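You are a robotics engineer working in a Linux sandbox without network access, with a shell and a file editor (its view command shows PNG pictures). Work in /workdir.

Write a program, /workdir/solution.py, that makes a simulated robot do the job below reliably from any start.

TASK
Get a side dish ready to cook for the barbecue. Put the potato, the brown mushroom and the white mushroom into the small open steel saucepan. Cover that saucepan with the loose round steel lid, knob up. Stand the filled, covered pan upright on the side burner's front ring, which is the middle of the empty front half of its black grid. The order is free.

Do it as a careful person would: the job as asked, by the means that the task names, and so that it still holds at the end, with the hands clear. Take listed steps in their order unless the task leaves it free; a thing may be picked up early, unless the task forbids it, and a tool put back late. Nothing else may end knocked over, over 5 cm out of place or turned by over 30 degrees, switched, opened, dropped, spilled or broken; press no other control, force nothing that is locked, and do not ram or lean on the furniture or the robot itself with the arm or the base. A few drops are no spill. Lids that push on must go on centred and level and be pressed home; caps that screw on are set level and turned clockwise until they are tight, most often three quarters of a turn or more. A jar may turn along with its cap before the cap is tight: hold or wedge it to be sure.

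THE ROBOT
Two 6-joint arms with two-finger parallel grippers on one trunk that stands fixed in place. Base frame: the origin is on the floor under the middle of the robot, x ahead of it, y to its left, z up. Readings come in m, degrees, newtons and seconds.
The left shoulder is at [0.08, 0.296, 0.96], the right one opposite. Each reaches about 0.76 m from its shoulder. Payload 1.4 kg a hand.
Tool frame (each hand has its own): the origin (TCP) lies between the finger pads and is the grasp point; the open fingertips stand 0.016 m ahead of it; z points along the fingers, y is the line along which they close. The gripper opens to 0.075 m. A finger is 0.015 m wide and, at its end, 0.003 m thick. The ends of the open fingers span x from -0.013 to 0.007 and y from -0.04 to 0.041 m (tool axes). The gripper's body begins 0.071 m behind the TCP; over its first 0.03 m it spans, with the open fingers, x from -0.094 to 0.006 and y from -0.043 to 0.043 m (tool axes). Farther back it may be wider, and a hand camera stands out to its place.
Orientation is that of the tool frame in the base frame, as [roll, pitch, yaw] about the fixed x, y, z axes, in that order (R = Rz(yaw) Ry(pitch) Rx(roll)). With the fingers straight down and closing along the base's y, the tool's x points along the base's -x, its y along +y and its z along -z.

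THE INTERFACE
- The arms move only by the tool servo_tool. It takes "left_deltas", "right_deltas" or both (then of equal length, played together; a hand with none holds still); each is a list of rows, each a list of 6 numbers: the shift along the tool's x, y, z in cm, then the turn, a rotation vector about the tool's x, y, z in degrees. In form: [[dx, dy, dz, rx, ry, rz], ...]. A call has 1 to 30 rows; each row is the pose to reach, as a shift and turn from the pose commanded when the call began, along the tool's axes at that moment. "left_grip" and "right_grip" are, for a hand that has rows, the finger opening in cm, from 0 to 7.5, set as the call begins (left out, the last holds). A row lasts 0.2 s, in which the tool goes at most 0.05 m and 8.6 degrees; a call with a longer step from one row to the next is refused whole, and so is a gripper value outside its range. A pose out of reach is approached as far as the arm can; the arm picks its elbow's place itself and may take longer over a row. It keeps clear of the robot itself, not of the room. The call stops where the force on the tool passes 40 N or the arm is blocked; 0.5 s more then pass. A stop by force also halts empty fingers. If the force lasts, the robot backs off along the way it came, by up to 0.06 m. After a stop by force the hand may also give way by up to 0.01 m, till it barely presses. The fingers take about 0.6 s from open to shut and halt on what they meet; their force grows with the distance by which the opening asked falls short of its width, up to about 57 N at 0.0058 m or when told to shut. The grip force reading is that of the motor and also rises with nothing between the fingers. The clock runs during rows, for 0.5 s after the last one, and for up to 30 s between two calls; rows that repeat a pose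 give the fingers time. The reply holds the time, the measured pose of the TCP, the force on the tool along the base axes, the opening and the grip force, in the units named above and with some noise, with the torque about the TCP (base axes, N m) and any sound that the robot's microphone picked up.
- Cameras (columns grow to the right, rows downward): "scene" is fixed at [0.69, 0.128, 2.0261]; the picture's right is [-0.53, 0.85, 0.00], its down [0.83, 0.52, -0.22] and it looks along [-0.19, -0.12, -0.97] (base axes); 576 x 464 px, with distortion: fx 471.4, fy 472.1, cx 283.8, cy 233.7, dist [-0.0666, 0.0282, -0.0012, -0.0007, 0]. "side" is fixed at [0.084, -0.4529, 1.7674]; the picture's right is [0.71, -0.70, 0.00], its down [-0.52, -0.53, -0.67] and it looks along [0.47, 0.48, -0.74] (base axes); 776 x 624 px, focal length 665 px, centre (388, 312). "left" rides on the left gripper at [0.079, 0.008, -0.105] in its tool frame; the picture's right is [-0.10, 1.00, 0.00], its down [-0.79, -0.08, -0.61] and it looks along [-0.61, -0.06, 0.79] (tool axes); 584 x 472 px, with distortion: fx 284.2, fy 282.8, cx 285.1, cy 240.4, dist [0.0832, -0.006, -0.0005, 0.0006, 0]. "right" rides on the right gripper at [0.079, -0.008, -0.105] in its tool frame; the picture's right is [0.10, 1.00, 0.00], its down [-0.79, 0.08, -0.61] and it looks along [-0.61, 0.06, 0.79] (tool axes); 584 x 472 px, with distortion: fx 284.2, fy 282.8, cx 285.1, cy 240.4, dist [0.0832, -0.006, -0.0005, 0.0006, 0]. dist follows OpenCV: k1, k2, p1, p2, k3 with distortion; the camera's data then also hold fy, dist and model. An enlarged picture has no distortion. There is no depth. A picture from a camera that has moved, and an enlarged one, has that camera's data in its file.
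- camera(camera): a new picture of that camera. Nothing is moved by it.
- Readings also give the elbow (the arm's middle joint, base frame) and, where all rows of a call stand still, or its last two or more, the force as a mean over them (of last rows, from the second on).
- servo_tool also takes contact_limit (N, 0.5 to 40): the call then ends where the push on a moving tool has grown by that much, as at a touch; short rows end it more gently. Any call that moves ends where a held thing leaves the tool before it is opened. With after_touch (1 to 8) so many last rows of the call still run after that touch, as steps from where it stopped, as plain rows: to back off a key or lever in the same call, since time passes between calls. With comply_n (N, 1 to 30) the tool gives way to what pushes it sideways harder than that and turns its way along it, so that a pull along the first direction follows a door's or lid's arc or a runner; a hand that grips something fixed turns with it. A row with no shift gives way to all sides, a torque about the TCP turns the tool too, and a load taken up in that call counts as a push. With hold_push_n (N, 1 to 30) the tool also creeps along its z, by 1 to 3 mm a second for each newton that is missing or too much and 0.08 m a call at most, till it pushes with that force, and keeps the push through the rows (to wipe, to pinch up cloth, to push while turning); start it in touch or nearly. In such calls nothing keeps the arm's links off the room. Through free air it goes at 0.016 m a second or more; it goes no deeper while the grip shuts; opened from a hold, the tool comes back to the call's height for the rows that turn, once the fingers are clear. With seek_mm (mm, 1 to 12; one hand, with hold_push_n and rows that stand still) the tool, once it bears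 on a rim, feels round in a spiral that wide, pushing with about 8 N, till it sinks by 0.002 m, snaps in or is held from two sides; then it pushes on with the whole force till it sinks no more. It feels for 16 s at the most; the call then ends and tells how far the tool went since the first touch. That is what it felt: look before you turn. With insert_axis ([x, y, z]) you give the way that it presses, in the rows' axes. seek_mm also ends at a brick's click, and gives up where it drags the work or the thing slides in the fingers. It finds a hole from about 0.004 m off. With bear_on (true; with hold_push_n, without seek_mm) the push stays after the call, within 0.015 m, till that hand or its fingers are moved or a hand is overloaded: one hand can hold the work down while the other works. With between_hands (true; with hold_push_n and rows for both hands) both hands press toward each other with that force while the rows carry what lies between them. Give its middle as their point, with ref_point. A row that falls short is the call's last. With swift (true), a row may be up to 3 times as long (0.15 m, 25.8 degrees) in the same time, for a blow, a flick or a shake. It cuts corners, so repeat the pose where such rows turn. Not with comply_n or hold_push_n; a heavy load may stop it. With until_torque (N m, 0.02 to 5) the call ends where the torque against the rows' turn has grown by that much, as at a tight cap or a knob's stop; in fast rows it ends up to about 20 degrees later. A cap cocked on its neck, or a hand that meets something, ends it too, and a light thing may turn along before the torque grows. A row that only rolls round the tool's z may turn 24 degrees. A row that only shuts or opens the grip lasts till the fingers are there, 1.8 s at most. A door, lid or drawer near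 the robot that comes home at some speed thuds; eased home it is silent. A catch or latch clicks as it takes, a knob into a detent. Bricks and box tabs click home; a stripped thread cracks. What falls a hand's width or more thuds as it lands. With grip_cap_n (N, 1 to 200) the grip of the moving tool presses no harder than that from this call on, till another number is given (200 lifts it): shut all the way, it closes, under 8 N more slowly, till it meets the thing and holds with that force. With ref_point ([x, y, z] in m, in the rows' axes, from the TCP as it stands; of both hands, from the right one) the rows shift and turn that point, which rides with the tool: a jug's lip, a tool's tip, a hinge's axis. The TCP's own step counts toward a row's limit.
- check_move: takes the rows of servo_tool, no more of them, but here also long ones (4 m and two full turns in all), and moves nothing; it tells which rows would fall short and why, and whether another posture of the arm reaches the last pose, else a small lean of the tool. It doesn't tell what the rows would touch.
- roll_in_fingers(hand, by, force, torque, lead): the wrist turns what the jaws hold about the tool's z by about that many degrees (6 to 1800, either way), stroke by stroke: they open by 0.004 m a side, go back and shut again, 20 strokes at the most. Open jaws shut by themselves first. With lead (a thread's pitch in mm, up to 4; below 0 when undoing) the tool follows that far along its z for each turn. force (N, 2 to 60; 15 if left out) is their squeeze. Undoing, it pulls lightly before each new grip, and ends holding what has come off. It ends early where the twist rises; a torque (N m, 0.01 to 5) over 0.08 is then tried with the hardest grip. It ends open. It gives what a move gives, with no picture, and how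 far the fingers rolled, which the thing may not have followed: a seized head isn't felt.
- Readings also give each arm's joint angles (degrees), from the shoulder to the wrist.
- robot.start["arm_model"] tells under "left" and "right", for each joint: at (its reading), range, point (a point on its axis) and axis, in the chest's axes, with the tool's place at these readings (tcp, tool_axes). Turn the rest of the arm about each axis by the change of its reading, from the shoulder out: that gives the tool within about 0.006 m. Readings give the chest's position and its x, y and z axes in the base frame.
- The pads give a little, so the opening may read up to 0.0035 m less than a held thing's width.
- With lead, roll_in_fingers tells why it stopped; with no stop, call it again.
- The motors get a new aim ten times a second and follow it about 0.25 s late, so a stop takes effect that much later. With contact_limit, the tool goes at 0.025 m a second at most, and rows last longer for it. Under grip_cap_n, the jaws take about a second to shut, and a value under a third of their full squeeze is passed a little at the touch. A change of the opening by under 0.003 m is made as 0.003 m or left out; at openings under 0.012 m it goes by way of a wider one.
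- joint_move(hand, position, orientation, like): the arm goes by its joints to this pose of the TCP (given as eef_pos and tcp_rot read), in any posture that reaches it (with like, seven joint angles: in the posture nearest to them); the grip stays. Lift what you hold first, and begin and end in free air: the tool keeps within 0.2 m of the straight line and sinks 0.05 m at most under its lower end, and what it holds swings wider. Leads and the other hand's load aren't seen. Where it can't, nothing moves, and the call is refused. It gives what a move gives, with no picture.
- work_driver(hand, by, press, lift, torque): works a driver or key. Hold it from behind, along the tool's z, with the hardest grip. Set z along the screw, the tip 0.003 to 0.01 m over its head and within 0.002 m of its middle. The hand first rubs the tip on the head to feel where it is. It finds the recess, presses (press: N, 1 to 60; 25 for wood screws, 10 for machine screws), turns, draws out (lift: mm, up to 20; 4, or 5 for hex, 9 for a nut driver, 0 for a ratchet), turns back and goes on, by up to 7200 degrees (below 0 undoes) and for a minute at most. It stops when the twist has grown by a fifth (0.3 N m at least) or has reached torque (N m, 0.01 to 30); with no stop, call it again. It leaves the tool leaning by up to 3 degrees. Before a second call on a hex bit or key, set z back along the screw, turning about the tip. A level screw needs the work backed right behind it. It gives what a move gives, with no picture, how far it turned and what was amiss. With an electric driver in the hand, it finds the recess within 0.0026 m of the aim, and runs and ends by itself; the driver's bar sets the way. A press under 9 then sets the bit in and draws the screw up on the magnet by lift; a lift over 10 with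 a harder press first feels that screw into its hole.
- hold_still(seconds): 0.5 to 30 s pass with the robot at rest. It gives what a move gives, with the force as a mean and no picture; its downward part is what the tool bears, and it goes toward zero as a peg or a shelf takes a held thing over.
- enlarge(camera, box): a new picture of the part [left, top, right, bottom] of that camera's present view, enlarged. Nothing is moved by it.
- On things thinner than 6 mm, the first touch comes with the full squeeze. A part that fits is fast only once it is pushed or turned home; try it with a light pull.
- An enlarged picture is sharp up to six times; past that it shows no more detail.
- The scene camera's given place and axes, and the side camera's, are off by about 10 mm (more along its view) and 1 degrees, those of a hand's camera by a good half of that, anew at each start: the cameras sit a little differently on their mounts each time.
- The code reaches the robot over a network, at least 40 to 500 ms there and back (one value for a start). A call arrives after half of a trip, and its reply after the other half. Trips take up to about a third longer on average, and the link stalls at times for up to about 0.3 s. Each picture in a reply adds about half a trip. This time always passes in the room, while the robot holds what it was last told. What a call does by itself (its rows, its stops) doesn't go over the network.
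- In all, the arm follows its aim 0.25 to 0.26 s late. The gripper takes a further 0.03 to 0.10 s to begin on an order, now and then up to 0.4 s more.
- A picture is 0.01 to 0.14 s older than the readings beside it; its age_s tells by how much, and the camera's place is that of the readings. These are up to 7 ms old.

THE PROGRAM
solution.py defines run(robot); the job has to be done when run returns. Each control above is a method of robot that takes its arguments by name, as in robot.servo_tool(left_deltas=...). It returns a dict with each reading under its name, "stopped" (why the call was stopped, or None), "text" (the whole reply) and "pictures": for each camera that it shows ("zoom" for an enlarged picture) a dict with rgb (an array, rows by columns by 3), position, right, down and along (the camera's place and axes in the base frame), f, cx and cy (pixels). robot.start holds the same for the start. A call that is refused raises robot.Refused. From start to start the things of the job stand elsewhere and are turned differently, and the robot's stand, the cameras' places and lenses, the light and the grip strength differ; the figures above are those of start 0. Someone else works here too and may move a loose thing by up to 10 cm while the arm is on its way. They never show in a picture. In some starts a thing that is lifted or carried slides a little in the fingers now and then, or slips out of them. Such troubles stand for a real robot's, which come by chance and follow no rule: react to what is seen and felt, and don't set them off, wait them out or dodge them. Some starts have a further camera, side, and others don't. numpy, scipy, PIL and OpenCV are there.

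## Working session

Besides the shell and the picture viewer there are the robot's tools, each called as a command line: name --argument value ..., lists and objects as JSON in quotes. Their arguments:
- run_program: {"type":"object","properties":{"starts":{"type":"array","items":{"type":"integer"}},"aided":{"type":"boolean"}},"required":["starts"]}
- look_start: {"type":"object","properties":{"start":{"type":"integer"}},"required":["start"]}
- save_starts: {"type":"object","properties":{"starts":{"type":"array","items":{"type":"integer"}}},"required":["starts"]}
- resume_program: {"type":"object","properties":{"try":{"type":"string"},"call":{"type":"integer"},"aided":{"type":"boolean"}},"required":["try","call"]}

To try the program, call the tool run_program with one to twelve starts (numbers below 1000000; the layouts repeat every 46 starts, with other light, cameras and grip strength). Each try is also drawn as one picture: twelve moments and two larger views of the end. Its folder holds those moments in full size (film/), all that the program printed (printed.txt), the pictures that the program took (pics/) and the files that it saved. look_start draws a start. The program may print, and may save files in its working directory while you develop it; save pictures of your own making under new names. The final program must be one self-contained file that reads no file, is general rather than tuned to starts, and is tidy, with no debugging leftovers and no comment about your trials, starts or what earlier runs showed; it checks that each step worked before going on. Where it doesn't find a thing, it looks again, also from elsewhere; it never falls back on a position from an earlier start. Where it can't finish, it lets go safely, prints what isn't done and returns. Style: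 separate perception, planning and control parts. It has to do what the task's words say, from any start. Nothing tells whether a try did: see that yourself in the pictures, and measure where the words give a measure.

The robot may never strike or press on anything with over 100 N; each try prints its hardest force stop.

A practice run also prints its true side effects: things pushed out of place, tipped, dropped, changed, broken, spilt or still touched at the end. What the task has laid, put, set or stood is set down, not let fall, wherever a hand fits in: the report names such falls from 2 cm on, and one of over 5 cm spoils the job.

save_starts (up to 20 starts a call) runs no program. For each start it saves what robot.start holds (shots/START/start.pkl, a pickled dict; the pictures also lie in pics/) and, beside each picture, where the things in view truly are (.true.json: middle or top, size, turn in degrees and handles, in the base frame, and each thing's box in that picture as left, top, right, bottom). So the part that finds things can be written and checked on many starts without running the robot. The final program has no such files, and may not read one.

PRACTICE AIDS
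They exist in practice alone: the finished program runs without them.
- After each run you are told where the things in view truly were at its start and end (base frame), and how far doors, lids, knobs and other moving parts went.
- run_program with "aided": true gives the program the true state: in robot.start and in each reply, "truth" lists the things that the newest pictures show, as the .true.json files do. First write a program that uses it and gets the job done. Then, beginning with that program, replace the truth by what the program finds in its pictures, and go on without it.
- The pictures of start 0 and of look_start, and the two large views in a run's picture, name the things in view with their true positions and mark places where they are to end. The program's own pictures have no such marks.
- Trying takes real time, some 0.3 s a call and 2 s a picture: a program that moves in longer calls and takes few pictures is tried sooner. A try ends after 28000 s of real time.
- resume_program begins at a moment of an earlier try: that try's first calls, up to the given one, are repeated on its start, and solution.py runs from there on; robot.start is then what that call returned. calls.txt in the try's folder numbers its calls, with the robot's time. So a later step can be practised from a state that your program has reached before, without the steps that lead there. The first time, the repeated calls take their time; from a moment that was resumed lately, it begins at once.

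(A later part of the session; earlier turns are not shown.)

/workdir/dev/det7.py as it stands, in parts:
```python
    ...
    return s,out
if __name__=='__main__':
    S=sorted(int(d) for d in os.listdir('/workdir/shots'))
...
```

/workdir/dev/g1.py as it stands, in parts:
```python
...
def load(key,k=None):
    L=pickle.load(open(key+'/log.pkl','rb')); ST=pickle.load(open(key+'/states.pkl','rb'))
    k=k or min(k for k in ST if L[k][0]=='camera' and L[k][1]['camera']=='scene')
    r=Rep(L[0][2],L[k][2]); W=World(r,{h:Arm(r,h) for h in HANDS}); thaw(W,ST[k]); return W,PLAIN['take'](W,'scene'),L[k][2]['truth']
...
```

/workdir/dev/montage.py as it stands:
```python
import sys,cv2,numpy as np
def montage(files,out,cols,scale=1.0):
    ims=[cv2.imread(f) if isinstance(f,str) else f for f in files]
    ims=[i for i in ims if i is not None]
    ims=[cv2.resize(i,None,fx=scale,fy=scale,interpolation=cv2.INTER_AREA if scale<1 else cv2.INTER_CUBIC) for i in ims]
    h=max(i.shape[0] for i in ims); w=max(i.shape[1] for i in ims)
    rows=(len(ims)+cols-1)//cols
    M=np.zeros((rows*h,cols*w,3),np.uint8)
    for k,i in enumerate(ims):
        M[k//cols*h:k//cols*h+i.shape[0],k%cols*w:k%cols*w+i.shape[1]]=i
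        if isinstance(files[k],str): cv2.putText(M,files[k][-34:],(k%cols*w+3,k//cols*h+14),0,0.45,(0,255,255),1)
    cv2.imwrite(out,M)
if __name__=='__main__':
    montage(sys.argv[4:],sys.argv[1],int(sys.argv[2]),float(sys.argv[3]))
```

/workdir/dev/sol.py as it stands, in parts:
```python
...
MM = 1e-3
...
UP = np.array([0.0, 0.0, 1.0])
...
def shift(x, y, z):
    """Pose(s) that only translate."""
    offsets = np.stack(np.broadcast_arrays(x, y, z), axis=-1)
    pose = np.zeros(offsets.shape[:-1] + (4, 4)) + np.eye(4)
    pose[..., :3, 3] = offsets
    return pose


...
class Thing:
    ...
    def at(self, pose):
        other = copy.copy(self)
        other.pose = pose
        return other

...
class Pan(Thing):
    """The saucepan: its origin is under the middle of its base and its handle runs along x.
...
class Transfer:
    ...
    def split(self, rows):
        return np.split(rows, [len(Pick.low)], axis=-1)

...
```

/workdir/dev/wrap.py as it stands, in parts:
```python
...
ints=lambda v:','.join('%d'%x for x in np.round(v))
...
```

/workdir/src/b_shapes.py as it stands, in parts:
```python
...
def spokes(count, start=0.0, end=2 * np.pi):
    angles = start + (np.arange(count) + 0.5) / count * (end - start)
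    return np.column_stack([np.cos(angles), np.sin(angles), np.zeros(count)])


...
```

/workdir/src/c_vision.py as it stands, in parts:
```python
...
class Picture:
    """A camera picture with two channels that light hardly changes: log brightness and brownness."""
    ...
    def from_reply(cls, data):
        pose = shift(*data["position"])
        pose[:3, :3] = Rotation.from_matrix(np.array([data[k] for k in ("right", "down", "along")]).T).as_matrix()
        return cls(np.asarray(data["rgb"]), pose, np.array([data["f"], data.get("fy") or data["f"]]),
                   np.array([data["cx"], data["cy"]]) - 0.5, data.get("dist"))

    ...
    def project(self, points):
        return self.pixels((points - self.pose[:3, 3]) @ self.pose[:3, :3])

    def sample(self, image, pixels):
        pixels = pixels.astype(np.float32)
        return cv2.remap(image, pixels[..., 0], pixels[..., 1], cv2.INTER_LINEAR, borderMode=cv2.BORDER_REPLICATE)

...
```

```bash
cd /workdir && awk '$1>=195 && $1<=226' runs/070_start100/dbg.txt | grep -v -E "replan|way |cand|settle"| head -40; awk '$1>=250 && $1<=269' runs/070_start100/dbg.txt | grep -v -E "replan|way |cand|settle"; cd runs/070_start100; ls look_* | tr '\n' ' ' | tail -c 900; python3 ../../dev/montage.py /tmp/v.png 3 1 look_278a.jpg look_279.jpg look_283a.jpg look_284.jpg look_294.jpg look_302.jpg
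```

```text
196   look l S72/32(1,0,-1) 
197   look s G86/95(0,0,0) S77/67(0,2,5) 
199 LETGO S fall 12
200   fingers (0.049,) -> 0.0486
204   look s G84/125(0,0,0) S70/104(2,-5,0) L79/85(0,0,0) 
205   look s G84/119(0,0,0) S57/93(0,0,0) 
205 SURVEY est  pan 553,262,948 y-90 | L 193,-592,-28 | P -5,21,29 | B -8,-33,52 | W 36,-2,47 | ring 4,3,0
205 SURVEY true pan 562,269,948 y-91 | M -6,-40,24 top64 t45 | M 36,-6,24 top64 t53 | P -6,23,30 top57 t0 | L 183,-600,-9 top11 t0 | ring 1,-7,0
205 PLAN r L ForOtherHand 4
205   row -6,57,10 0,8 [ 0.25  0.06  0.07  0.59 -0.03 -5.27  0.01  0.05]
206   fingers (np.float64(0.0504),) -> 0.0502
208   look r L87/79(-3,1,-5) 
209   look s L92/67(0,0,0) 
214   look r L82/64(0,1,1) 
215   look s L99/38(0,0,0) 
220   look r L75/60(0,-1,1) 
224   look r L76/53(0,-1,0) 
225   fingers (0, 200.0) -> 0.0277
226   look r L76/42(0,0,0) 
252   look s G85/124(0,0,0) S69/104(0,-1,0) L74/82(-4,-2,0) 
253   look s G85/119(0,0,0) S67/94(0,1,0) L60/6(0,0,0) 
253 SURVEY est  pan 552,262,948 y-89 | L 30,-291,-28 | P -5,20,29 | B -8,-34,52 | W 36,-3,47 | ring 5,3,0
253 SURVEY true pan 562,269,948 y-91 | M -6,-40,24 top64 t45 | M 36,-6,24 top64 t53 | P -6,23,30 top57 t0 | L 25,-299,-9 top11 t0 | ring 1,-7,0
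253 PLAN l L OnPan 5
253   row 0,54,0 0,-2 [ 0.87  0.52  0.43 -5.02  0.02  0.03]
254   fingers (np.float64(0.0504),) -> 0.0486
256   look l L81/54(2,-7,6) 
257   look s G66/20(0,0,0) L88/76(0,0,0) 
261   look l L28/65(0,0,0) WEAK L
261   look l L50/53(0,0,0) WEAK L
261   look l L28/65(0,0,0) WEAK L
262   look s G72/29(0,0,0) L86/68(0,0,0) 
265   look l L52/54(0,0,0) WEAK L
265   look l L57/55(0,0,0) WEAK L
265   look l L52/54(2,3,2) 
267   look l L76/52(0,1,-2) 
269   fingers (0, 200.0) -> 0.0262
183.jpg look_186.jpg look_187.jpg look_190.jpg look_191.jpg look_196.jpg look_197.jpg look_204.jpg look_205.jpg look_208.jpg look_209.jpg look_214.jpg look_215.jpg look_220.jpg look_224.jpg look_226.jpg look_228.jpg look_229.jpg look_233.jpg look_233a.jpg look_233b.jpg look_233c.jpg look_234.jpg look_237.jpg look_238.jpg look_240.jpg look_241.jpg look_245.jpg look_246.jpg look_252.jpg look_253.jpg look_256.jpg look_257.jpg look_261.jpg look_261a.jpg look_261b.jpg look_262.jpg look_265.jpg look_265a.jpg look_265b.jpg look_267.jpg look_270.jpg look_273.jpg look_273a.jpg look_273b.jpg look_273c.jpg look_274.jpg look_274a.jpg look_274b.jpg look_274c.jpg look_278.jpg look_278a.jpg look_278b.jpg look_279.jpg look_283.jpg look_283a.jpg look_283b.jpg look_283c.jpg look_284.jpg look_288.jpg look_288a.jpg look_288b.jpg look_288c.jpg look_289.jpg look_293.jpg look_294.jpg look_301.jpg look_302.jpg 
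```

View /tmp/v.png

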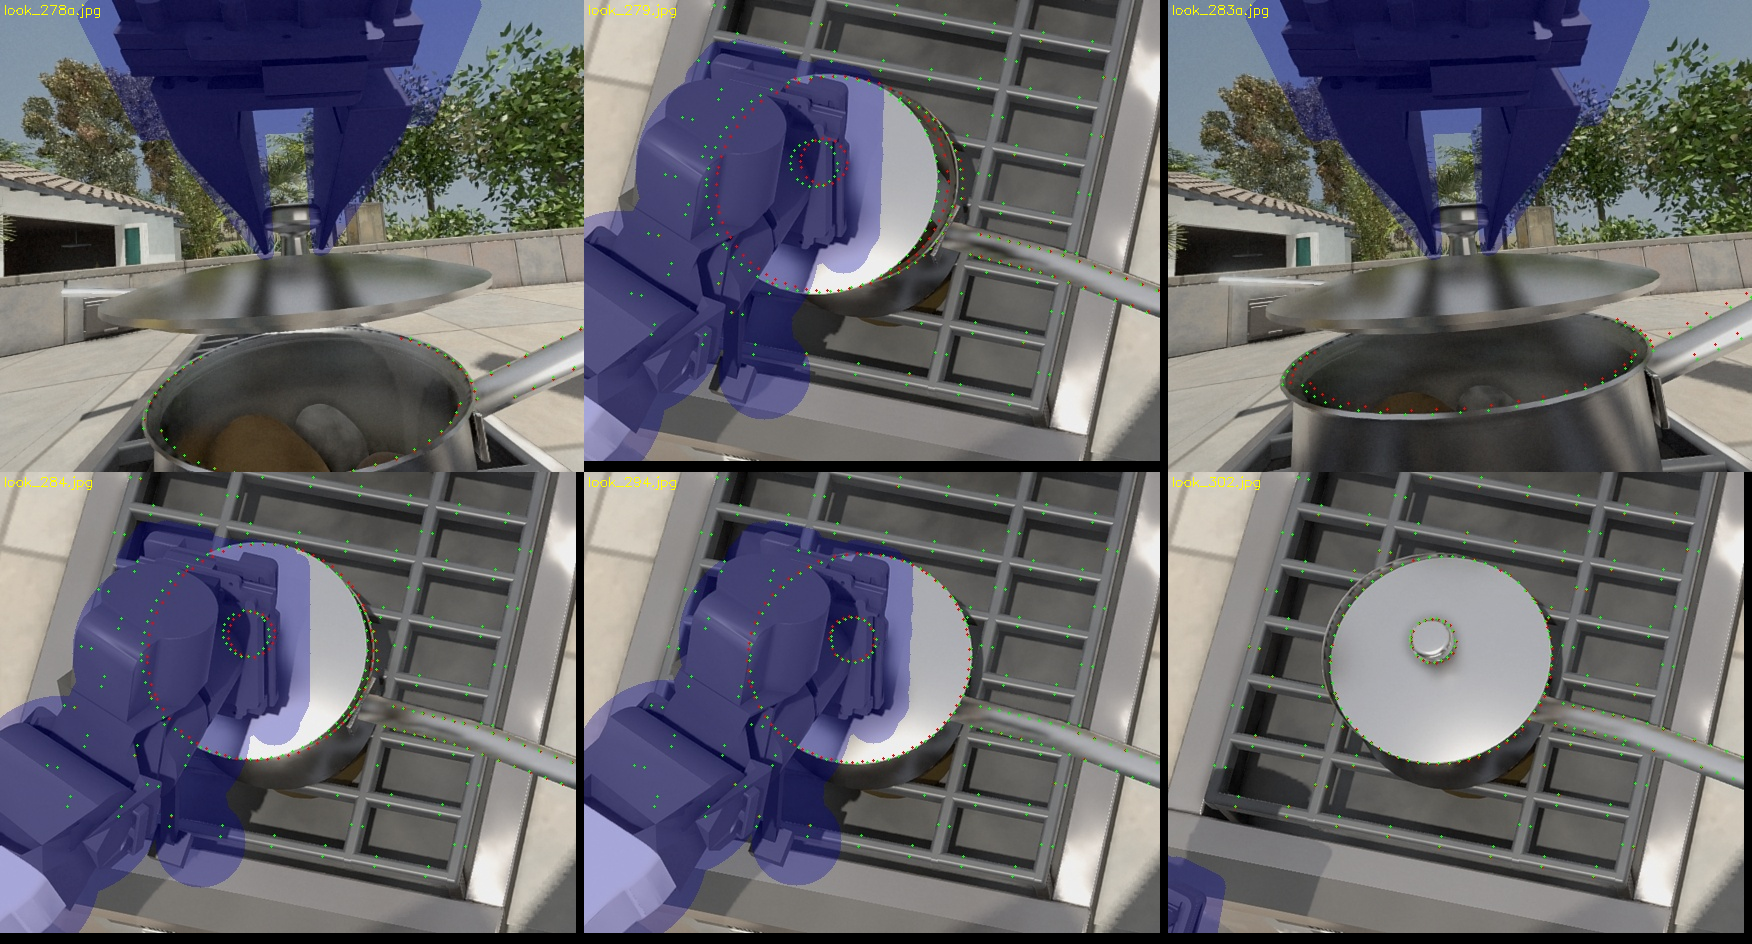

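```bash
cd /workdir/runs/070_start100; python3 - <<'EOF'
import cv2,numpy as np
ims=[cv2.resize(cv2.imread(f)[40:360,100:460],None,fx=2.4,fy=2.4,interpolation=cv2.INTER_CUBIC) for f in ('look_253.jpg','../070_start6/look_301.jpg' if 0 else 'look_205.jpg')]
cv2.imwrite('/tmp/v.png',np.hstack(ims))
EOF
cat /workdir/src/c_vision.py
```

```text
# ----------------------------------------------------------------------------------------------
# Perception: pictures and outline fitting
# ----------------------------------------------------------------------------------------------

class Picture:
    """A camera picture with two channels that light hardly changes: log brightness and brownness."""
    DIRECTIONS = 24

    def __init__(self, rgb, pose, focal, centre, distortion=None):
        self.rgb, self.pose, self.focal, self.centre, self.distortion = rgb, pose, focal, centre, distortion
        self.size = np.array(rgb.shape[1::-1])
        smooth = cv2.GaussianBlur(rgb.astype(np.float32), (0, 0), 0.8) + 12
        self.channels = np.dstack([np.log(smooth.mean(axis=2)), np.log(smooth[..., 0] / smooth[..., 2])])
        blurred = cv2.GaussianBlur(self.channels, (0, 0), 1.5)
        self.slopes = [cv2.Sobel(blurred, -1, *axis)[::2, ::2] / 2 for axis in ((1, 0), (0, 1))]
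        self.usual_tint = np.median(self.channels[::4, ::4], axis=(0, 1))
        self.hidden = np.zeros(rgb.shape[:2], np.uint8)
        self.edge_maps = {}

    @classmethod
    def from_reply(cls, data):
        pose = shift(*data["position"])
        pose[:3, :3] = Rotation.from_matrix(np.array([data[k] for k in ("right", "down", "along")]).T).as_matrix()
        return cls(np.asarray(data["rgb"]), pose, np.array([data["f"], data.get("fy") or data["f"]]),
                   np.array([data["cx"], data["cy"]]) - 0.5, data.get("dist"))

    def from_above(self, low, high, pitch):
        """The part of the counter between two corners, as this camera would see it if it looked straight down."""
        x, y = np.meshgrid(np.arange(low[0], high[0], pitch), np.arange(high[1], low[1], -pitch))
        source = self.project(np.dstack([x, y, np.full(x.shape, COUNTER)]))
        eye = self.pose[:3, 3]
        view = Picture(self.sample(self.rgb, source), shift(*eye) @ turn("x", np.pi),
                       np.full(2, (eye[2] - COUNTER) / pitch), np.array([eye[0] - low[0], high[1] - eye[1]]) / pitch)
        view.hidden[~self.shows(source)] = 1
        return view

    def pixels(self, seen):
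        """Pixels of points that are given in the camera's frame."""
        flat = np.clip(seen[..., :2] / np.maximum(seen[..., 2:], 1e-3), -2, 2)
        if self.distortion is not None:
            k1, k2, p1, p2, k3 = self.distortion
            x, y = flat[..., 0], flat[..., 1]
            r2 = x * x + y * y
            gain = 1 + r2 * (k1 + r2 * (k2 + r2 * k3))
            flat = np.stack([x * gain + 2 * p1 * x * y + p2 * (r2 + 2 * x * x),
                             y * gain + p1 * (r2 + 2 * y * y) + 2 * p2 * x * y], axis=-1)
        return flat * self.focal + self.centre

    def project(self, points):
        return self.pixels((points - self.pose[:3, 3]) @ self.pose[:3, :3])

    def sample(self, image, pixels):
        pixels = pixels.astype(np.float32)
        return cv2.remap(image, pixels[..., 0], pixels[..., 1], cv2.INTER_LINEAR, borderMode=cv2.BORDER_REPLICATE)

    def shows(self, pixels):
        inside = np.all((pixels > 3) & (pixels < self.size - 4), axis=-1)
        x, y = np.moveaxis(np.clip(pixels, 0, self.size - 1).astype(int), -1, 0)
        return inside & (self.hidden[y, x] == 0)

    def hide(self, points, margin):
        """Leaves out what lies behind a convex body, or within a margin (m) round it."""
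        depth = ((points - self.pose[:3, 3]) @ self.pose[:3, 2]).mean()
        if depth > 2 * margin:
            hull = cv2.convexHull(np.round(self.project(points)).astype(np.int32))
            cv2.fillConvexPoly(self.hidden, hull, 1)
            cv2.polylines(self.hidden, [np.vstack([hull, hull])], True, 1, int(2 * margin * self.focal[0] / depth) + 1)

    def nearest_edges(self, pixels, normals, cues, reach):
        """For each outline point the offset along its normal to the likeliest edge, and a trust in it."""
        offsets = np.arange(-reach - 1, reach + 1.01, 0.5)
        line = pixels[:, None] + normals[:, None] * offsets[:, None]
        tangents = normals[:, None, ::-1] * [1, -1]
        profiles = np.array([self.sample(self.channels, line + k * tangents) for k in (-2, -1, 0, 1, 2)])
        profile = profiles.mean(axis=0)
        strength = edge_strength(profile[:, 4:] - profile[:, :-4], cues[:, None])
        sideways = 0.5 * (profiles[4] - profiles[0])
        sideways = edge_strength((sideways[:, 3:-1] + sideways[:, 1:-3]) / 2, ANY_EDGE)
        strength *= 1 / (1 + (sideways / (0.3 * strength + 0.005)) ** 4)
        offsets, rows = offsets[2:-2], np.arange(len(pixels))
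        peaks = (strength[:, 1:-1] >= strength[:, 2:]) & (strength[:, 1:-1] >= strength[:, :-2])
        merit = peaks * np.sqrt(np.minimum(strength[:, 1:-1], 0.7)) * np.exp(-0.7 * (offsets[1:-1] / reach) ** 2)
        best = np.argmax(merit, axis=1) + 1
        before, peak, after = (strength[rows, best + k] for k in (-1, 0, 1))
        fraction = np.clip((after - before) / (2 * (2 * peak - before - after) + 1e-6), -0.5, 0.5)
        trust = np.clip((peak - 0.025) / 0.08, 0, 1) * (merit.max(axis=1) > 0)
        return offsets[best] + 0.5 * fraction, trust

    def edge_map(self, cue, direction):
        """At every second pixel, how clearly an edge of that kind faces that way, from 0 to 1."""
        if (cue, direction) not in self.edge_maps:
            angle = 2 * np.pi * direction / self.DIRECTIONS
            (gx, gy), nx, ny = self.slopes, float(np.cos(angle)), float(np.sin(angle))
            across, along = edge_strength(gx * nx + gy * ny, cue), norm(gx * ny - gy * nx)
            clear = np.maximum(across - along, 0) / (across + along + 0.06)
            self.edge_maps[cue, direction] = clear * (self.hidden[::2, ::2] == 0)
        return self.edge_maps[cue, direction]

    def likely_offsets(self, pixels, normals, cues, low, high, count):
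        """The few shifts of a whole outline, between two limits, that put most of it onto edges, and their merit."""
        first, size = np.floor(np.asarray(low) / 2).astype(int), (np.subtract(high, low) / 2).astype(int) + 1
        directions = np.round(np.arctan2(normals[:, 1], normals[:, 0]) / (2 * np.pi) * self.DIRECTIONS)
        score = np.zeros(size[::-1], np.float32)
        for (x, y), cue, direction in zip(np.round(pixels / 2).astype(int) + first, cues, directions):
            edges = self.edge_map(int(cue), int(direction) % self.DIRECTIONS)
            part = edges[max(y, 0):max(y + size[1], 0), max(x, 0):max(x + size[0], 0)]
            score[max(-y, 0):max(-y, 0) + part.shape[0], max(-x, 0):max(-x, 0) + part.shape[1]] += part
        rows, columns = np.nonzero((score >= cv2.dilate(score, np.ones((5, 5)))) & (score > 0.3 * score.max()))
        best = np.argsort(-score[rows, columns])[:count]
        return 2 * (np.column_stack([columns, rows])[best] + first), score[rows, columns][best] / len(pixels)

    def outline(self, thing, rows=None):
        """Pixels, normals and kinds of edge of a thing's outline, or of other rows in its frame."""
        rows = thing.local_outline(thing.to_local(self.pose[:3, 3])) if rows is None else rows
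        pixels = self.project(carry(thing.pose, rows[:, :3]))
        return pixels, self.project(carry(thing.pose, rows[:, :3] + MM * rows[:, 3:6])) - pixels, rows[:, 6]

    def tint(self, points):
        """How much brighter and browner than most of the picture it is at some points."""
        inside = self.sample(self.channels, self.project(points)[None])[0]
        return np.median(inside, axis=0) - self.usual_tint


def edge_strength(step, cues):
    """How well a step in both channels, from inside to outside, suits each kind of edge."""
    brighter, browner = step[..., 0], step[..., 1]
    either = np.hypot(brighter, 1.5 * browner)
    kinds = [either, -1.5 * browner, brighter, -brighter, np.where(brighter < 0, either, 0.2 * either)]
    return np.maximum(np.choose(np.asarray(cues, int), kinds), 0)


class OutlineFit:
    """Gauss-Newton fit of parameters with a Gaussian prior, so that outlines fall on a picture's edges.

    placing(parameters) gives each thing's pose in the camera's frame; screens only hide parts of them.
    """

    def __init__(self, picture, things, placing, covariance, screens=()):
        self.picture, self.things, self.placing = picture, things, placing
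        self.mean, self.covariance, self.precision = np.zeros(len(covariance)), covariance, np.linalg.inv(covariance)
        self.screens = [screen.at(inverse(picture.pose) @ screen.pose) for screen in screens]

    def outlines(self, parameters):
        """Each thing's outline in its own frame, without the parts that other things cover."""
        placed = [thing.at(pose) for thing, pose in zip(self.things, self.placing(parameters))]
        outlines = []
        for thing in placed:
            rows = thing.local_outline(thing.to_local(np.zeros(3)))
            points = carry(thing.pose, rows[:, :3])
            sight = points[:, None] - unit(points)[:, None] * np.arange(0.004, 0.2, 0.004)[:, None]
            free = points[:, 2] > 0.04
            for other in placed + self.screens:
                if other is not thing and not isinstance(other, Burner):
                    free &= clearance(sight, [other]) > 1.5 * MM
            outlines.append(rows[free])
        return outlines

    def pixels(self, parameters, outlines):
        poses = self.placing(parameters)
        return self.picture.pixels(np.vstack([carry(pose, rows[:, :3]) for pose, rows in zip(poses, outlines)]))

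    def linearise(self, parameters):
        """Pixels, their normals, edge kinds, owners and the pixels' derivative by the parameters.

        A normal is one pixel long, or as long as the shapes' own error where that appears larger.
        """
        outlines, poses = self.outlines(parameters), self.placing(parameters)
        pixels = self.pixels(parameters, outlines)
        normals = unit(np.vstack([rows[:, 3:6] @ pose[:2, :3].T for pose, rows in zip(poses, outlines)]))
        angles = [thing.roughness / carry(pose, rows[:, :3])[:, 2] for thing, pose, rows in zip(self.things, poses, outlines)]
        normals *= np.clip(self.picture.focal[0] * np.concatenate(angles), 1, 3)[:, None]
        owners = np.repeat(np.arange(len(outlines)), [len(rows) for rows in outlines])
        slopes = np.stack([(self.pixels(parameters + step, outlines) - pixels) / 1e-5
                           for step in 1e-5 * np.eye(len(parameters))], axis=-1)
        return pixels, normals, np.vstack(outlines)[:, 6], owners, slopes

    def refine(self, parameters, reaches):
        """Returns a score, the fitted parameters, their covariance and each thing's share on edges."""
        for reach in reaches:
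            pixels, normals, cues, owners, slopes = self.linearise(parameters)
            if len(pixels) == 0:
                return Fit(0.0, self.mean, self.covariance, np.zeros(len(self.things)), np.zeros(len(self.things)))
            offsets, trust = self.picture.nearest_edges(pixels, normals, cues, reach)
            shown = self.picture.shows(pixels)
            rows, step = np.einsum("nk,nkp->np", normals / norm(normals)[:, None] ** 2, slopes), np.zeros(len(parameters))
            tolerance = 0.4 + reach / 6
            for softness in (3, 2, 1, 1):
                weights = shown * trust / (1 + ((offsets - rows @ step) / (softness * tolerance)) ** 2)
                weights /= (2.5 * tolerance) ** 2
                precision = self.precision + rows.T * weights @ rows
                pull = rows.T @ (weights * offsets) + self.precision @ (self.mean - parameters)
                step = np.linalg.solve(precision, pull)
            parameters = parameters + step
        agreed = shown * trust * np.exp(-0.5 * ((offsets - rows @ step) / 1.2) ** 2)
        seen = np.bincount(owners, shown, len(self.things))
        surprise = (parameters - self.mean) @ self.precision @ (parameters - self.mean)
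        return Fit(agreed.sum() - surprise, parameters, np.linalg.inv(precision), seen,
                   np.bincount(owners, agreed, len(self.things)) / np.maximum(seen, 8))

    def search(self, tries=4, start=None):
        """The best fit from a start (the prior's mean) and from the likeliest shifts of its outlines.

        The grid alone is not shifted, since it would fit as well at its next bar.
        """
        starts = [self.mean if start is None else start]
        pixels, normals, cues, _, slopes = self.linearise(starts[0])
        shown = self.picture.shows(pixels)
        if shown.sum() >= 8 and not all(isinstance(thing, Burner) for thing in self.things):
            drift = slopes[shown].mean(axis=0)
            spread = drift @ self.covariance @ drift.T
            reach = int(np.clip(3.5 * np.sqrt(spread.diagonal().max()), 6, 120))
            gain = self.covariance @ drift.T @ np.linalg.inv(spread + 0.01 * np.eye(2))
            offsets, _ = self.picture.likely_offsets(pixels[shown], normals[shown], cues[shown],
                                                     [-reach] * 2, [reach] * 2, tries)
            starts += [starts[0] + gain @ offset for offset in offsets]
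        rough = max((self.refine(start, (10, 8, 6, 4)) for start in starts), key=lambda fit: fit.score)
        return self.refine(rough.parameters, (4, 3, 3))


class Fit:
    def __init__(self, score, parameters, covariance, seen, support):
        self.score, self.parameters, self.covariance = score, parameters, covariance
        self.seen, self.support = seen, support


class Fingers(Thing):
    """The two fingers, as a thing whose outline the hand's own camera can fit."""
    roughness = 0.0

    def __init__(self, opening):
        super().__init__("fingers")
        self.opening = opening

    def local_outline(self, eye):
        return Gripper.finger_outline(self.opening, eye)


def likely_places(view, thing, allowed, count):
    """The places on the counter at which a thing's outline best suits a view from above.

    The lower the camera, the smaller are the tiles over which one outline holds.
    """
    height = view.pose[2, 3] - COUNTER
    pitch, nearer = np.array([1, -1]) * height / view.focal, 1 - (thing.rest_height + thing.outline_height) / height
    tiles = 1 if height > 0.6 else 10
    reach, found = view.size / (2 * tiles * nearer), []
    for tile, yaw in itertools.product(np.ndindex(tiles, tiles), thing.headings):
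        middle = view.pose[:2, 3] + (view.size * (np.array(tile) + 0.5) / tiles - view.centre) * pitch
        pixels, normals, cues = view.outline(thing.resting(*middle, yaw))
        if tiles == 1 or view.shows(pixels).mean() > 0.5:
            offsets, merits = view.likely_offsets(pixels, normals, cues, -reach, reach, 40)
            found += [(merit, middle + offset * pitch * nearer, yaw) for offset, merit in zip(offsets, merits)]
    places = []
    for _, spot, yaw in sorted(found, key=lambda entry: -entry[0]):
        place = thing.resting(*spot, yaw)
        if all(norm(place.position - other.position) > 0.02 for other in places) and allowed(place):
            places.append(place)
            if len(places) == count:
                break
    return places


def on_floor(picture, thing, floor):
    """The thing, moved along the picture's line of sight till it rests on a floor."""
    sight = thing.position + thing.outline_height * UP - picture.pose[:3, 3]
    point = thing.position + sight * (floor + thing.rest_height - thing.position[2]) / sight[2]
    return thing.resting(*point[:2], heading(thing.pose), floor)


def along_handle(view, pan):
    """How clear the best strip of steel is that leaves a pan, and the pan turned so that it is its handle.

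    Steel is brighter or else bluer than what lies on both sides of it.
    """
    line, yaws = line_points(Pan.HANDLE, 6 * MM)[3:-1], np.arange(0, 360, 1.5) * DEG
    strip = (line[:, None] + np.arange(-24, 25, 2)[:, None] * [0, MM, 0]).reshape(-1, 3)
    poses = shift(*pan.position) @ turn("z", yaws)
    steel = view.sample(view.channels, view.project(carry(poses, strip))).reshape(len(yaws), len(line), -1, 2) * [1, -2]
    steel = (steel[:, :-2] + steel[:, 1:-1] + steel[:, 2:]) / 3
    middles = np.minimum(steel[:, :, 4:-8] + steel[:, :, 5:-7], steel[:, :, 7:-5] + steel[:, :, 8:-4]) / 2
    ridges = (middles - np.maximum(steel[:, :, :-12], steel[:, :, 12:])).max(axis=-1)
    merits = np.clip(ridges, -0.1, 0.25).mean(axis=1)
    merits = merits[:, 3:-3].max(axis=1) + 0.2 * merits[:, 6]
    return merits.max(), pan.at(poses[np.argmax(merits)])


def wall_contrast(view, pan):
    """How much darker an open pan's far wall is than the floor before it, from 0 to 0.3."""
    eye = pan.to_local(view.pose[:3, 3])
    rays = spokes(24, -1.2, 1.2) @ turn("z", np.arctan2(-eye[1], -eye[0]))[:3, :3].T
    rings = np.array([(Pan.BORE - 0.012) * rays, Pan.BORE * rays + 0.55 * Pan.HEIGHT * UP])
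    floor, wall = view.sample(view.channels[..., 0], view.project(carry(pan.pose, rings.reshape(-1, 3))).reshape(2, -1, 2))
    return np.clip(floor - wall, 0, 0.3).mean()


def fit_place(picture, thing, screens=()):
    """The share of a thing's outline that lies on edges at best, and the thing at that place."""
    eye = inverse(picture.pose)
    fitter = OutlineFit(picture, [thing], lambda change: [eye @ nudged(thing.pose, change)],
                        np.diag(spread(15, 12, 0.5, 8) ** 2), screens)
    fit = fitter.refine(np.zeros(6), (4, 3, 3))
    fitted = thing.at(nudged(thing.pose, fit.parameters))
    return fit.support[0], on_floor(picture, fitted, thing.position[2] - thing.rest_height)


def rate_place(picture, view, thing, floor, screens):
    """The merit of a likely place and the thing fitted to it; a pan also needs a handle and a dark wall."""
    if not isinstance(thing, Pan):
        return fit_place(picture, on_floor(picture, thing, floor), screens)
    pan = on_floor(picture, thing, floor)
    for _ in range(2):
        handle, pan = along_handle(view, pan)
        support, pan = fit_place(picture, pan, screens)
    return support + 0.6 * (handle + (0.2 if pan.lid else wall_contrast(view, pan)) - 0.45), pan


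def at_front_end(picture, burner):
    """The grid, slid by whole cells so that its inner long bars, which are bright ridges, begin at its front."""
    pitch, cells = burner.CROSS_BARS[1] - burner.CROSS_BARS[0], np.arange(-5, 5)
    x = burner.CROSS_BARS[0] + pitch * (cells[:, None] + np.linspace(0.26, 0.74, 5))
    y = burner.LONG_BARS[1:3] + burner.BAR * np.array([[-1], [0], [1]])
    points = np.stack(np.broadcast_arrays(x[:, :, None], y[:, None, None], 0.0), axis=-1)
    pixels = picture.project(carry(burner.pose, points.reshape(3 * len(cells), -1, 3)))
    left, middle, right = np.split(picture.sample(picture.channels[..., 0], pixels), 3)
    shown = np.all(np.split(picture.shows(pixels), 3), axis=0)
    ridges = np.where(shown, np.clip(middle - np.maximum(left, right), 0, 0.2), 0.05).mean(axis=1)
    first = cells[2 + np.argmax(np.correlate(np.minimum(ridges, 0.1), [-1, -2, 2, 1]))]
    return burner.at(burner.pose @ shift(first * pitch, 0, 0))
```

View /tmp/v.png

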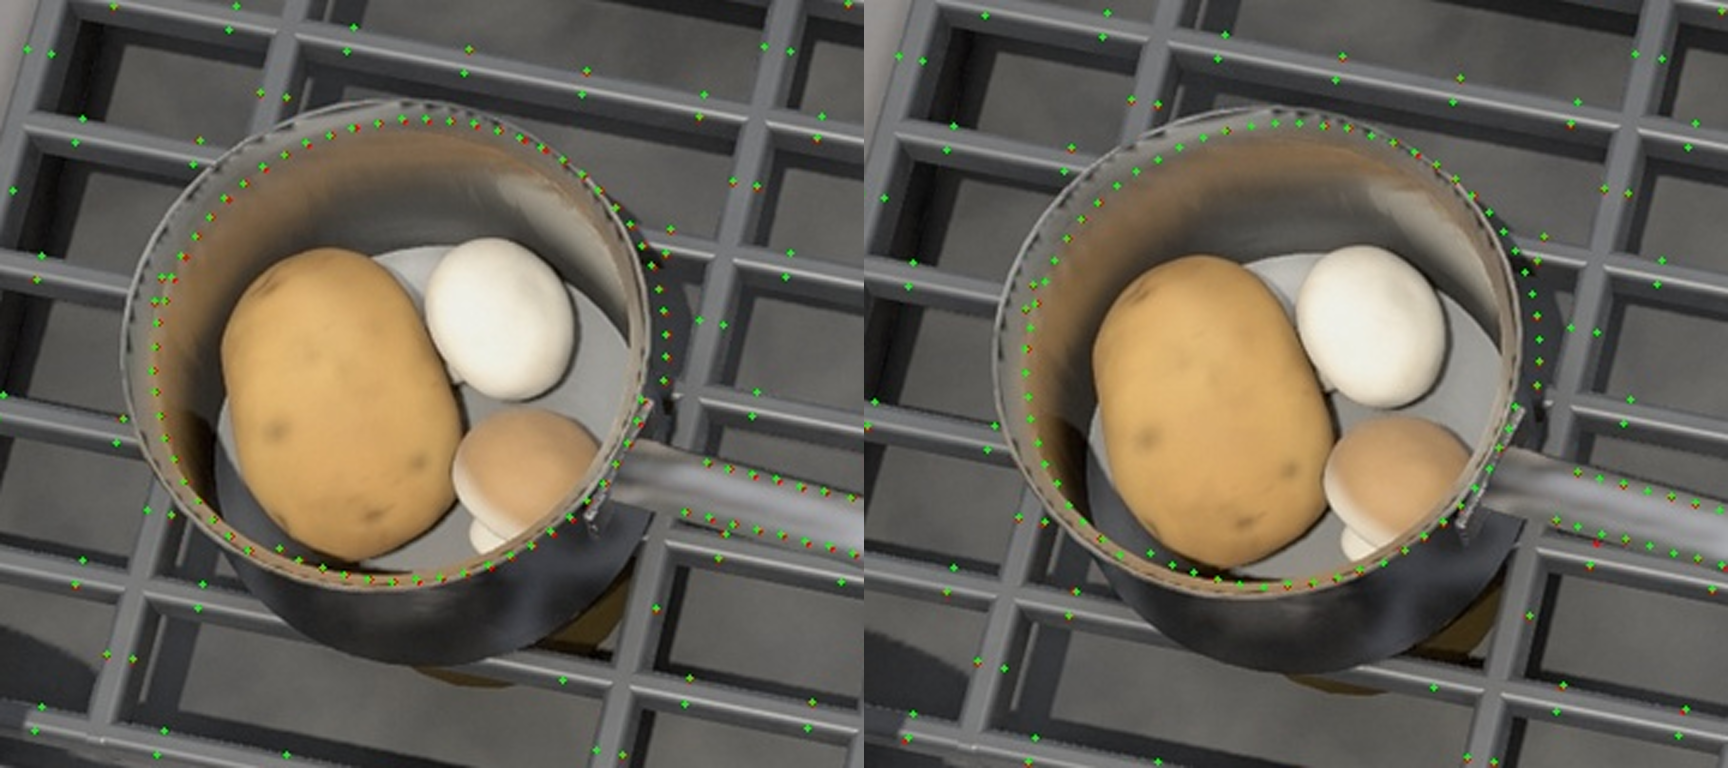

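```bash
cd /workdir && python3 - <<'EOF'
import pickle
L=pickle.load(open('runs/070_start100/log.pkl','rb'))
print(L[253][0],L[253][1]); o=L[253][2]
for t in o['truth']: print(t)
p=o['pictures']['zoom']; print({k:(v if k!='rgb' else v.shape) for k,v in p.items()})
EOF
ls runs | wc -l; ls -d runs/*/log.pkl | wc -l; du -sh runs; df -h . | tail -1; cat dev/judge.py
```

```text
enlarge {'camera': 'scene', 'box': [129, 90, 277, 238]}
{'name': 'mushroom', 'centre': [0.556, 0.229, 0.972], 'size': [0.05, 0.05, 0.044], 'yaw': 43.0, 'tilt': 45, 'foot_top_z': [0.931, 1.012]}
{'name': 'small saucepan', 'centre': [0.56, 0.176, 1.014], 'size': [0.33, 0.144, 0.132], 'yaw': -91.0, 'tilt': 0, 'foot_top_z': [0.948, 1.08], 'handles': [[0.559, 0.072, 1.062]]}
{'name': 'mushroom', 'centre': [0.598, 0.263, 0.972], 'size': [0.05, 0.05, 0.044], 'yaw': 28.0, 'tilt': 53, 'foot_top_z': [0.931, 1.012]}
{'name': 'potato', 'centre': [0.556, 0.292, 0.978], 'size': [0.091, 0.065, 0.053], 'yaw': 44.0, 'tilt': 0, 'foot_top_z': [0.952, 1.005]}
{'name': 'small saucepan lid', 'centre': [0.587, -0.03, 0.939], 'size': [0.148, 0.148, 0.039], 'yaw': -9.0, 'tilt': 0, 'foot_top_z': [0.92, 0.959], 'handles': [[0.587, -0.03, 0.954]]}
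{'name': 'front ring', 'top': [0.563, 0.262, 0.948], 'size': [0.2, 0.2], 'yaw': -77.0}
{'name': 'side burner igniter button', 'centre': [0.39, 0.247, 0.828], 'moves': 'slides', 'axis': [0.97, 0.22, 0.0], 'now': -0.0, 'shut_open': [0.0, 0.005]}
{'name': 'front ring knob', 'centre': [0.362, 0.304, 0.761], 'handles': [[0.35, 0.301, 0.761]], 'moves': 'turns', 'axis': [-0.97, -0.22, 0.0], 'pivot': [0.385, 0.309, 0.761], 'now': 0.0, 'shut_open': [0.0, 180.0]}
{'name': 'rear ring knob', 'centre': [0.39, 0.183, 0.766], 'handles': [[0.377, 0.18, 0.766]], 'moves': 'turns', 'axis': [-0.97, -0.22, 0.0], 'pivot': [0.413, 0.188, 0.766], 'now': 0.0, 'shut_open': [0.0, 180.0]}
{'position': array([ 0.2658, -0.0764,  2.0036]), 'right': array([ 0.4051, -0.9143,  0.    ]), 'down': array([-0.8905, -0.3946, -0.2264]), 'along': array([ 0.207 ,  0.0917, -0.974 ]), 'f': 1535.4, 'cx': 539.7, 'cy': 447.2, 'age_s': 0.099, 'rgb': (461, 576, 3)}
119
88
8.9G	runs
/dev/vda        252G   12G   70G  15% /
"""End state of logged aided runs: pan from ring, lid from pan, contents."""
import sys,pickle,numpy as np
for r in sys.argv[1:]:
    L=pickle.load(open(r+'/log.pkl','rb')); last={}
    for _,_,o in L:
        T=o.get('truth',[]); 
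        for n in set(t['name'] for t in T): last[n]=[t for t in T if t['name']==n]
    p=last['small saucepan'][0]; y=np.radians(p['yaw']); c=np.array(p['centre'][:2])-.093*np.array([np.cos(y),np.sin(y)])
    l=last['small saucepan lid'][0]; f=lambda v:'%d,%d'%tuple(np.round(v*1e3))
    print(r[5:].replace('start',''),'pan-ring',f(c-last['front ring'][0]['top'][:2]),'tilt',p['tilt'],'| lid-pan',f(l['centre'][:2]-c),'tilt',l['tilt'],'z %.1f'%(l['centre'][2]*1e3),'| tops',[round((t['foot_top_z'][1]-p['foot_top_z'][0])*1e3) for n in('potato','mushroom') for t in last[n]])
```

```bash
cd /workdir && cat > dev/rimset.py <<'EOF'
"""Collects the survey zooms of the open pan from logged runs."""
import sys,glob,pickle,re; sys.path.insert(0,'/workdir/dev')
from wrap import *
out=[]
for r in sorted(glob.glob('runs/0[5-9]*/')):
    try: L=pickle.load(open(r+'log.pkl','rb')); ST=pickle.load(open(r+'states.pkl','rb')); D=open(r+'dbg.txt').read().split('\n')
    except Exception: continue
    ks=[int(l.split()[0]) for l in D if 'SURVEY est' in l]; got={}
    for k in ks:
        k=max([j for j in range(k-4,k+1) if L[j][0]=='enlarge' and j in ST],default=None)
        if k is None: continue
        S=ST[k]; nxt=ST[min([j for j in ST if j>k],default=k)]
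        T={t['name']:t for t in L[k][2].get('truth',[])}
        if 'small saucepan' not in T or S['things']['saucepan'] is None or nxt['things']['saucepan'] is None: continue
        lid=T.get('small saucepan lid'); covered=bool(lid and lid['centre'][2]>1.0)
        grid=T['small saucepan']['centre'][2]>1.0
        got.setdefault((grid,covered),[]).append(dict(run=r[5:-1],k=k,data=L[k][2]['pictures']['zoom'],before=S,after=nxt,truth=L[k][2]['truth'],grid=grid,covered=covered))
    for v in got.values(): out+=[v[0],v[-1]][:len(v)]
pickle.dump(out,open('/tmp/rimset.pkl','wb'))
import collections; print(collections.Counter((o['grid'],o['covered']) for o in out))
EOF
python3 dev/rimset.py
```

```text
Counter({(False, False): 90, (True, True): 42, (False, True): 31, (True, False): 28})
```

```bash
cd /workdir && cat > dev/rim1.py <<'EOF'
import sys,pickle; sys.path.insert(0,'/workdir/dev')
from wrap import *
S=pickle.load(open('/tmp/rimset.pkl','rb'))
def load(o):
    p=Picture.from_reply(o['data']); p.pose=o['after']['scene']; return p,Pan('saucepan',o['after']['things']['saucepan'])
def polar(p,pan,radii,n=180):
    pts=radii[:,None,None]*spokes(n)+pan.position+Pan.HEIGHT*UP
    return p.sample(p.rgb,p.project(pts))
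def ridge_search(p,pan):
    g=np.log(cv2.GaussianBlur(p.rgb.astype(np.float32).mean(2),(0,0),.6)+12)
    best=[]
    d=np.arange(-12,12.1,.5)*MM; X,Y=np.meshgrid(d,d); c=pan.position+Pan.HEIGHT*UP+np.dstack([X,Y,0*X]).reshape(-1,1,3)
    prof={R:p.sample(g,p.project(c+R*MM*spokes(72))) for R in np.arange(66,78,.5)}
    for R in np.arange(68,76,.5):
        m=np.clip(prof[R]-np.maximum(prof[R-1.5],prof[R+1.5]),-.05,.15).mean(1); i=m.argmax(); best.append((m[i],R,c[i,0]-Pan.HEIGHT*UP))
    return max(best,key=lambda b:b[0])
if __name__=='__main__':
    rows=[]
    for o in S:
        if o['covered']: continue
        p,pan=load(o); m,R,c=ridge_search(p,pan)
        print(o['run'],o['k'],'G' if o['grid'] else '-','%.3f R%.1f'%(m,R),ints((c-pan.position)[:2]/MM))
        if o['grid']:
            im=polar(p,pan.at(shift(*c)),np.arange(62,82,.33)*MM,800)[...,::-1].copy(); cv2.putText(im,o['run'],(2,10),0,.35,(0,255,255)); rows.append(im)
    rows=rows[:28]; cv2.imwrite('/tmp/v.png',np.hstack([np.vstack(rows[:14]),np.vstack(rows[14:])]))
EOF
python3 dev/rim1.py | sed 's/_start/_/' | paste - - - 
```

```text
054_11 10 - 0.131 R74.0 2,4	054_11 185 - 0.114 R73.5 0,3	054_13 10 - 0.112 R73.0 0,-1
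054_13 197 - 0.103 R73.0 0,-1	054_2 10 - 0.109 R74.0 0,-1	054_2 161 - 0.115 R73.5 -1,0
054_25 10 - 0.106 R73.5 1,1	054_25 202 - 0.105 R73.5 1,0	054_26 10 - 0.111 R73.5 -1,-1
054_26 162 - 0.101 R73.0 2,-1	054_32 8 - 0.133 R73.5 5,-4	054_32 143 - 0.120 R73.5 0,0
054_34 10 - 0.117 R74.0 3,0	054_34 213 - 0.107 R73.5 2,-1	054_6 9 - 0.131 R74.0 -1,-4
054_6 158 - 0.126 R73.5 -2,-2	055_11 10 - 0.129 R74.0 2,4	055_11 151 - 0.099 R73.5 -1,0
055_13 10 - 0.112 R73.0 0,-1	055_13 175 - 0.090 R73.0 0,-1	055_14 10 - 0.120 R73.5 -1,-1
055_14 181 - 0.114 R73.0 -1,-1	055_19 10 - 0.115 R74.5 -3,-3	055_19 182 - 0.107 R74.0 -2,4
055_25 10 - 0.107 R73.5 1,1	055_25 213 - 0.093 R73.5 1,0	055_26 10 - 0.110 R73.5 -1,-1
055_26 175 - 0.090 R73.0 0,0	055_3 10 - 0.090 R73.5 0,-1	055_3 234 - 0.103 R73.0 0,-1
055_5 10 - 0.094 R73.5 1,0	055_5 148 - 0.101 R73.0 -1,2	057_58 14 - -0.005 R71.0 0,-11
057_58 281 - -0.008 R71.0 10,9	057_61 10 - 0.083 R73.5 -1,-1	057_61 153 - 0.085 R72.5 -2,-3
057_62 9 - 0.086 R73.5 -1,-2	057_62 158 - 0.099 R74.5 -6,-6	057_63 10 - 0.105 R73.5 0,-1
057_63 149 - 0.097 R73.0 -1,0	057_64 10 - 0.137 R73.5 0,2	057_64 163 - 0.131 R73.0 -2,-2
057_66 9 - 0.141 R73.5 1,2	057_66 146 - 0.135 R73.0 -2,-1	057_67 10 - 0.122 R73.5 -1,-1
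057_67 183 - 0.116 R73.0 -1,-1	057_70 10 - 0.131 R73.5 5,3	057_70 167 - 0.105 R73.5 -1,-2
057_73 9 - 0.144 R73.0 0,1	057_73 149 - 0.137 R72.5 1,0	057_74 9 - 0.119 R74.0 -2,-3
057_74 173 - 0.112 R73.5 -2,-2	057_75 10 - 0.140 R73.0 -1,0	057_75 149 - 0.121 R72.5 -1,-1
057_76 10 - 0.113 R73.5 0,-1	057_76 146 - 0.099 R73.0 -1,0	062_67 4 - 0.114 R73.0 -1,0
062_67 195 - 0.071 R72.5 1,1	069_58 9 - 0.104 R74.0 2,1	069_58 143 - 0.099 R73.0 -1,-1
069_58 180 G 0.091 R72.5 -1,-1	069_58 221 G 0.088 R72.5 -3,-1	069_67 10 - 0.119 R73.5 -1,-1
069_67 142 - 0.106 R73.0 0,0	069_67 179 G 0.097 R72.5 0,-1	069_67 240 G 0.099 R72.0 0,-1
069_70 10 - 0.131 R73.5 5,3	069_70 154 - 0.119 R73.5 0,-2	069_70 189 G 0.103 R72.0 -2,3
069_70 246 G 0.106 R72.0 -1,4	069_8 10 - 0.084 R73.5 0,-1	069_8 153 - 0.073 R73.0 0,-1
069_8 191 G 0.097 R72.0 -1,0	069_8 236 G 0.100 R72.0 -1,0	070_100 10 - 0.102 R74.0 2,3
070_100 165 - 0.094 R73.5 2,0	070_100 205 G 0.075 R73.5 0,8	070_100 253 G 0.076 R73.5 0,8
070_111 10 - 0.104 R73.5 0,-1	070_111 192 - 0.093 R73.0 -1,-1	070_111 234 G 0.115 R73.0 -1,7
070_111 305 G 0.123 R73.5 -1,7	070_116 10 - 0.079 R73.5 0,-1	070_116 149 - 0.077 R73.0 -2,-1
070_116 190 G 0.087 R73.5 -6,3	070_116 255 G 0.080 R73.0 -4,3	070_120 9 - 0.079 R73.5 -2,-1
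070_120 148 - 0.083 R73.0 -1,-1	070_120 187 G 0.091 R73.0 -2,1	070_120 234 G 0.086 R73.0 1,-1
070_47 8 - 0.111 R73.5 1,-1	070_47 155 - 0.102 R73.0 0,-1	070_6 9 - 0.131 R74.0 -2,-4
070_6 139 - 0.122 R73.0 3,-2	070_6 180 G 0.112 R73.5 -5,7	070_6 305 G 0.122 R73.5 -6,8
070_77 9 - 0.079 R73.5 0,0	070_77 140 - 0.071 R73.0 0,1	070_77 183 G 0.097 R73.0 0,0
070_77 233 G 0.102 R73.0 2,-2	070_78 8 - 0.108 R73.0 0,0	070_78 150 - 0.091 R73.0 0,0
070_79 10 - 0.141 R73.5 0,-1	070_79 159 - 0.123 R73.0 0,0	070_79 200 G 0.078 R73.5 -5,6
070_79 248 G 0.085 R73.0 -5,6	070_80 10 - 0.119 R73.0 0,0	070_80 185 - 0.114 R73.0 0,-1
070_80 230 G 0.122 R73.0 -1,1	070_80 297 G 0.120 R73.0 0,-2	070_81 10 - 0.103 R73.5 1,-1
070_81 139 - 0.105 R73.0 0,-1	070_81 177 G 0.065 R73.5 0,0	070_81 253 G 0.064 R73.0 -1,-2
070_94 26 - 0.090 R73.0 0,0	070_94 158 - 0.083 R73.0 -3,-1	070_94 200 G 0.086 R73.0 -1,-2
070_94 250 G 0.090 R73.0 -3,-2		
```

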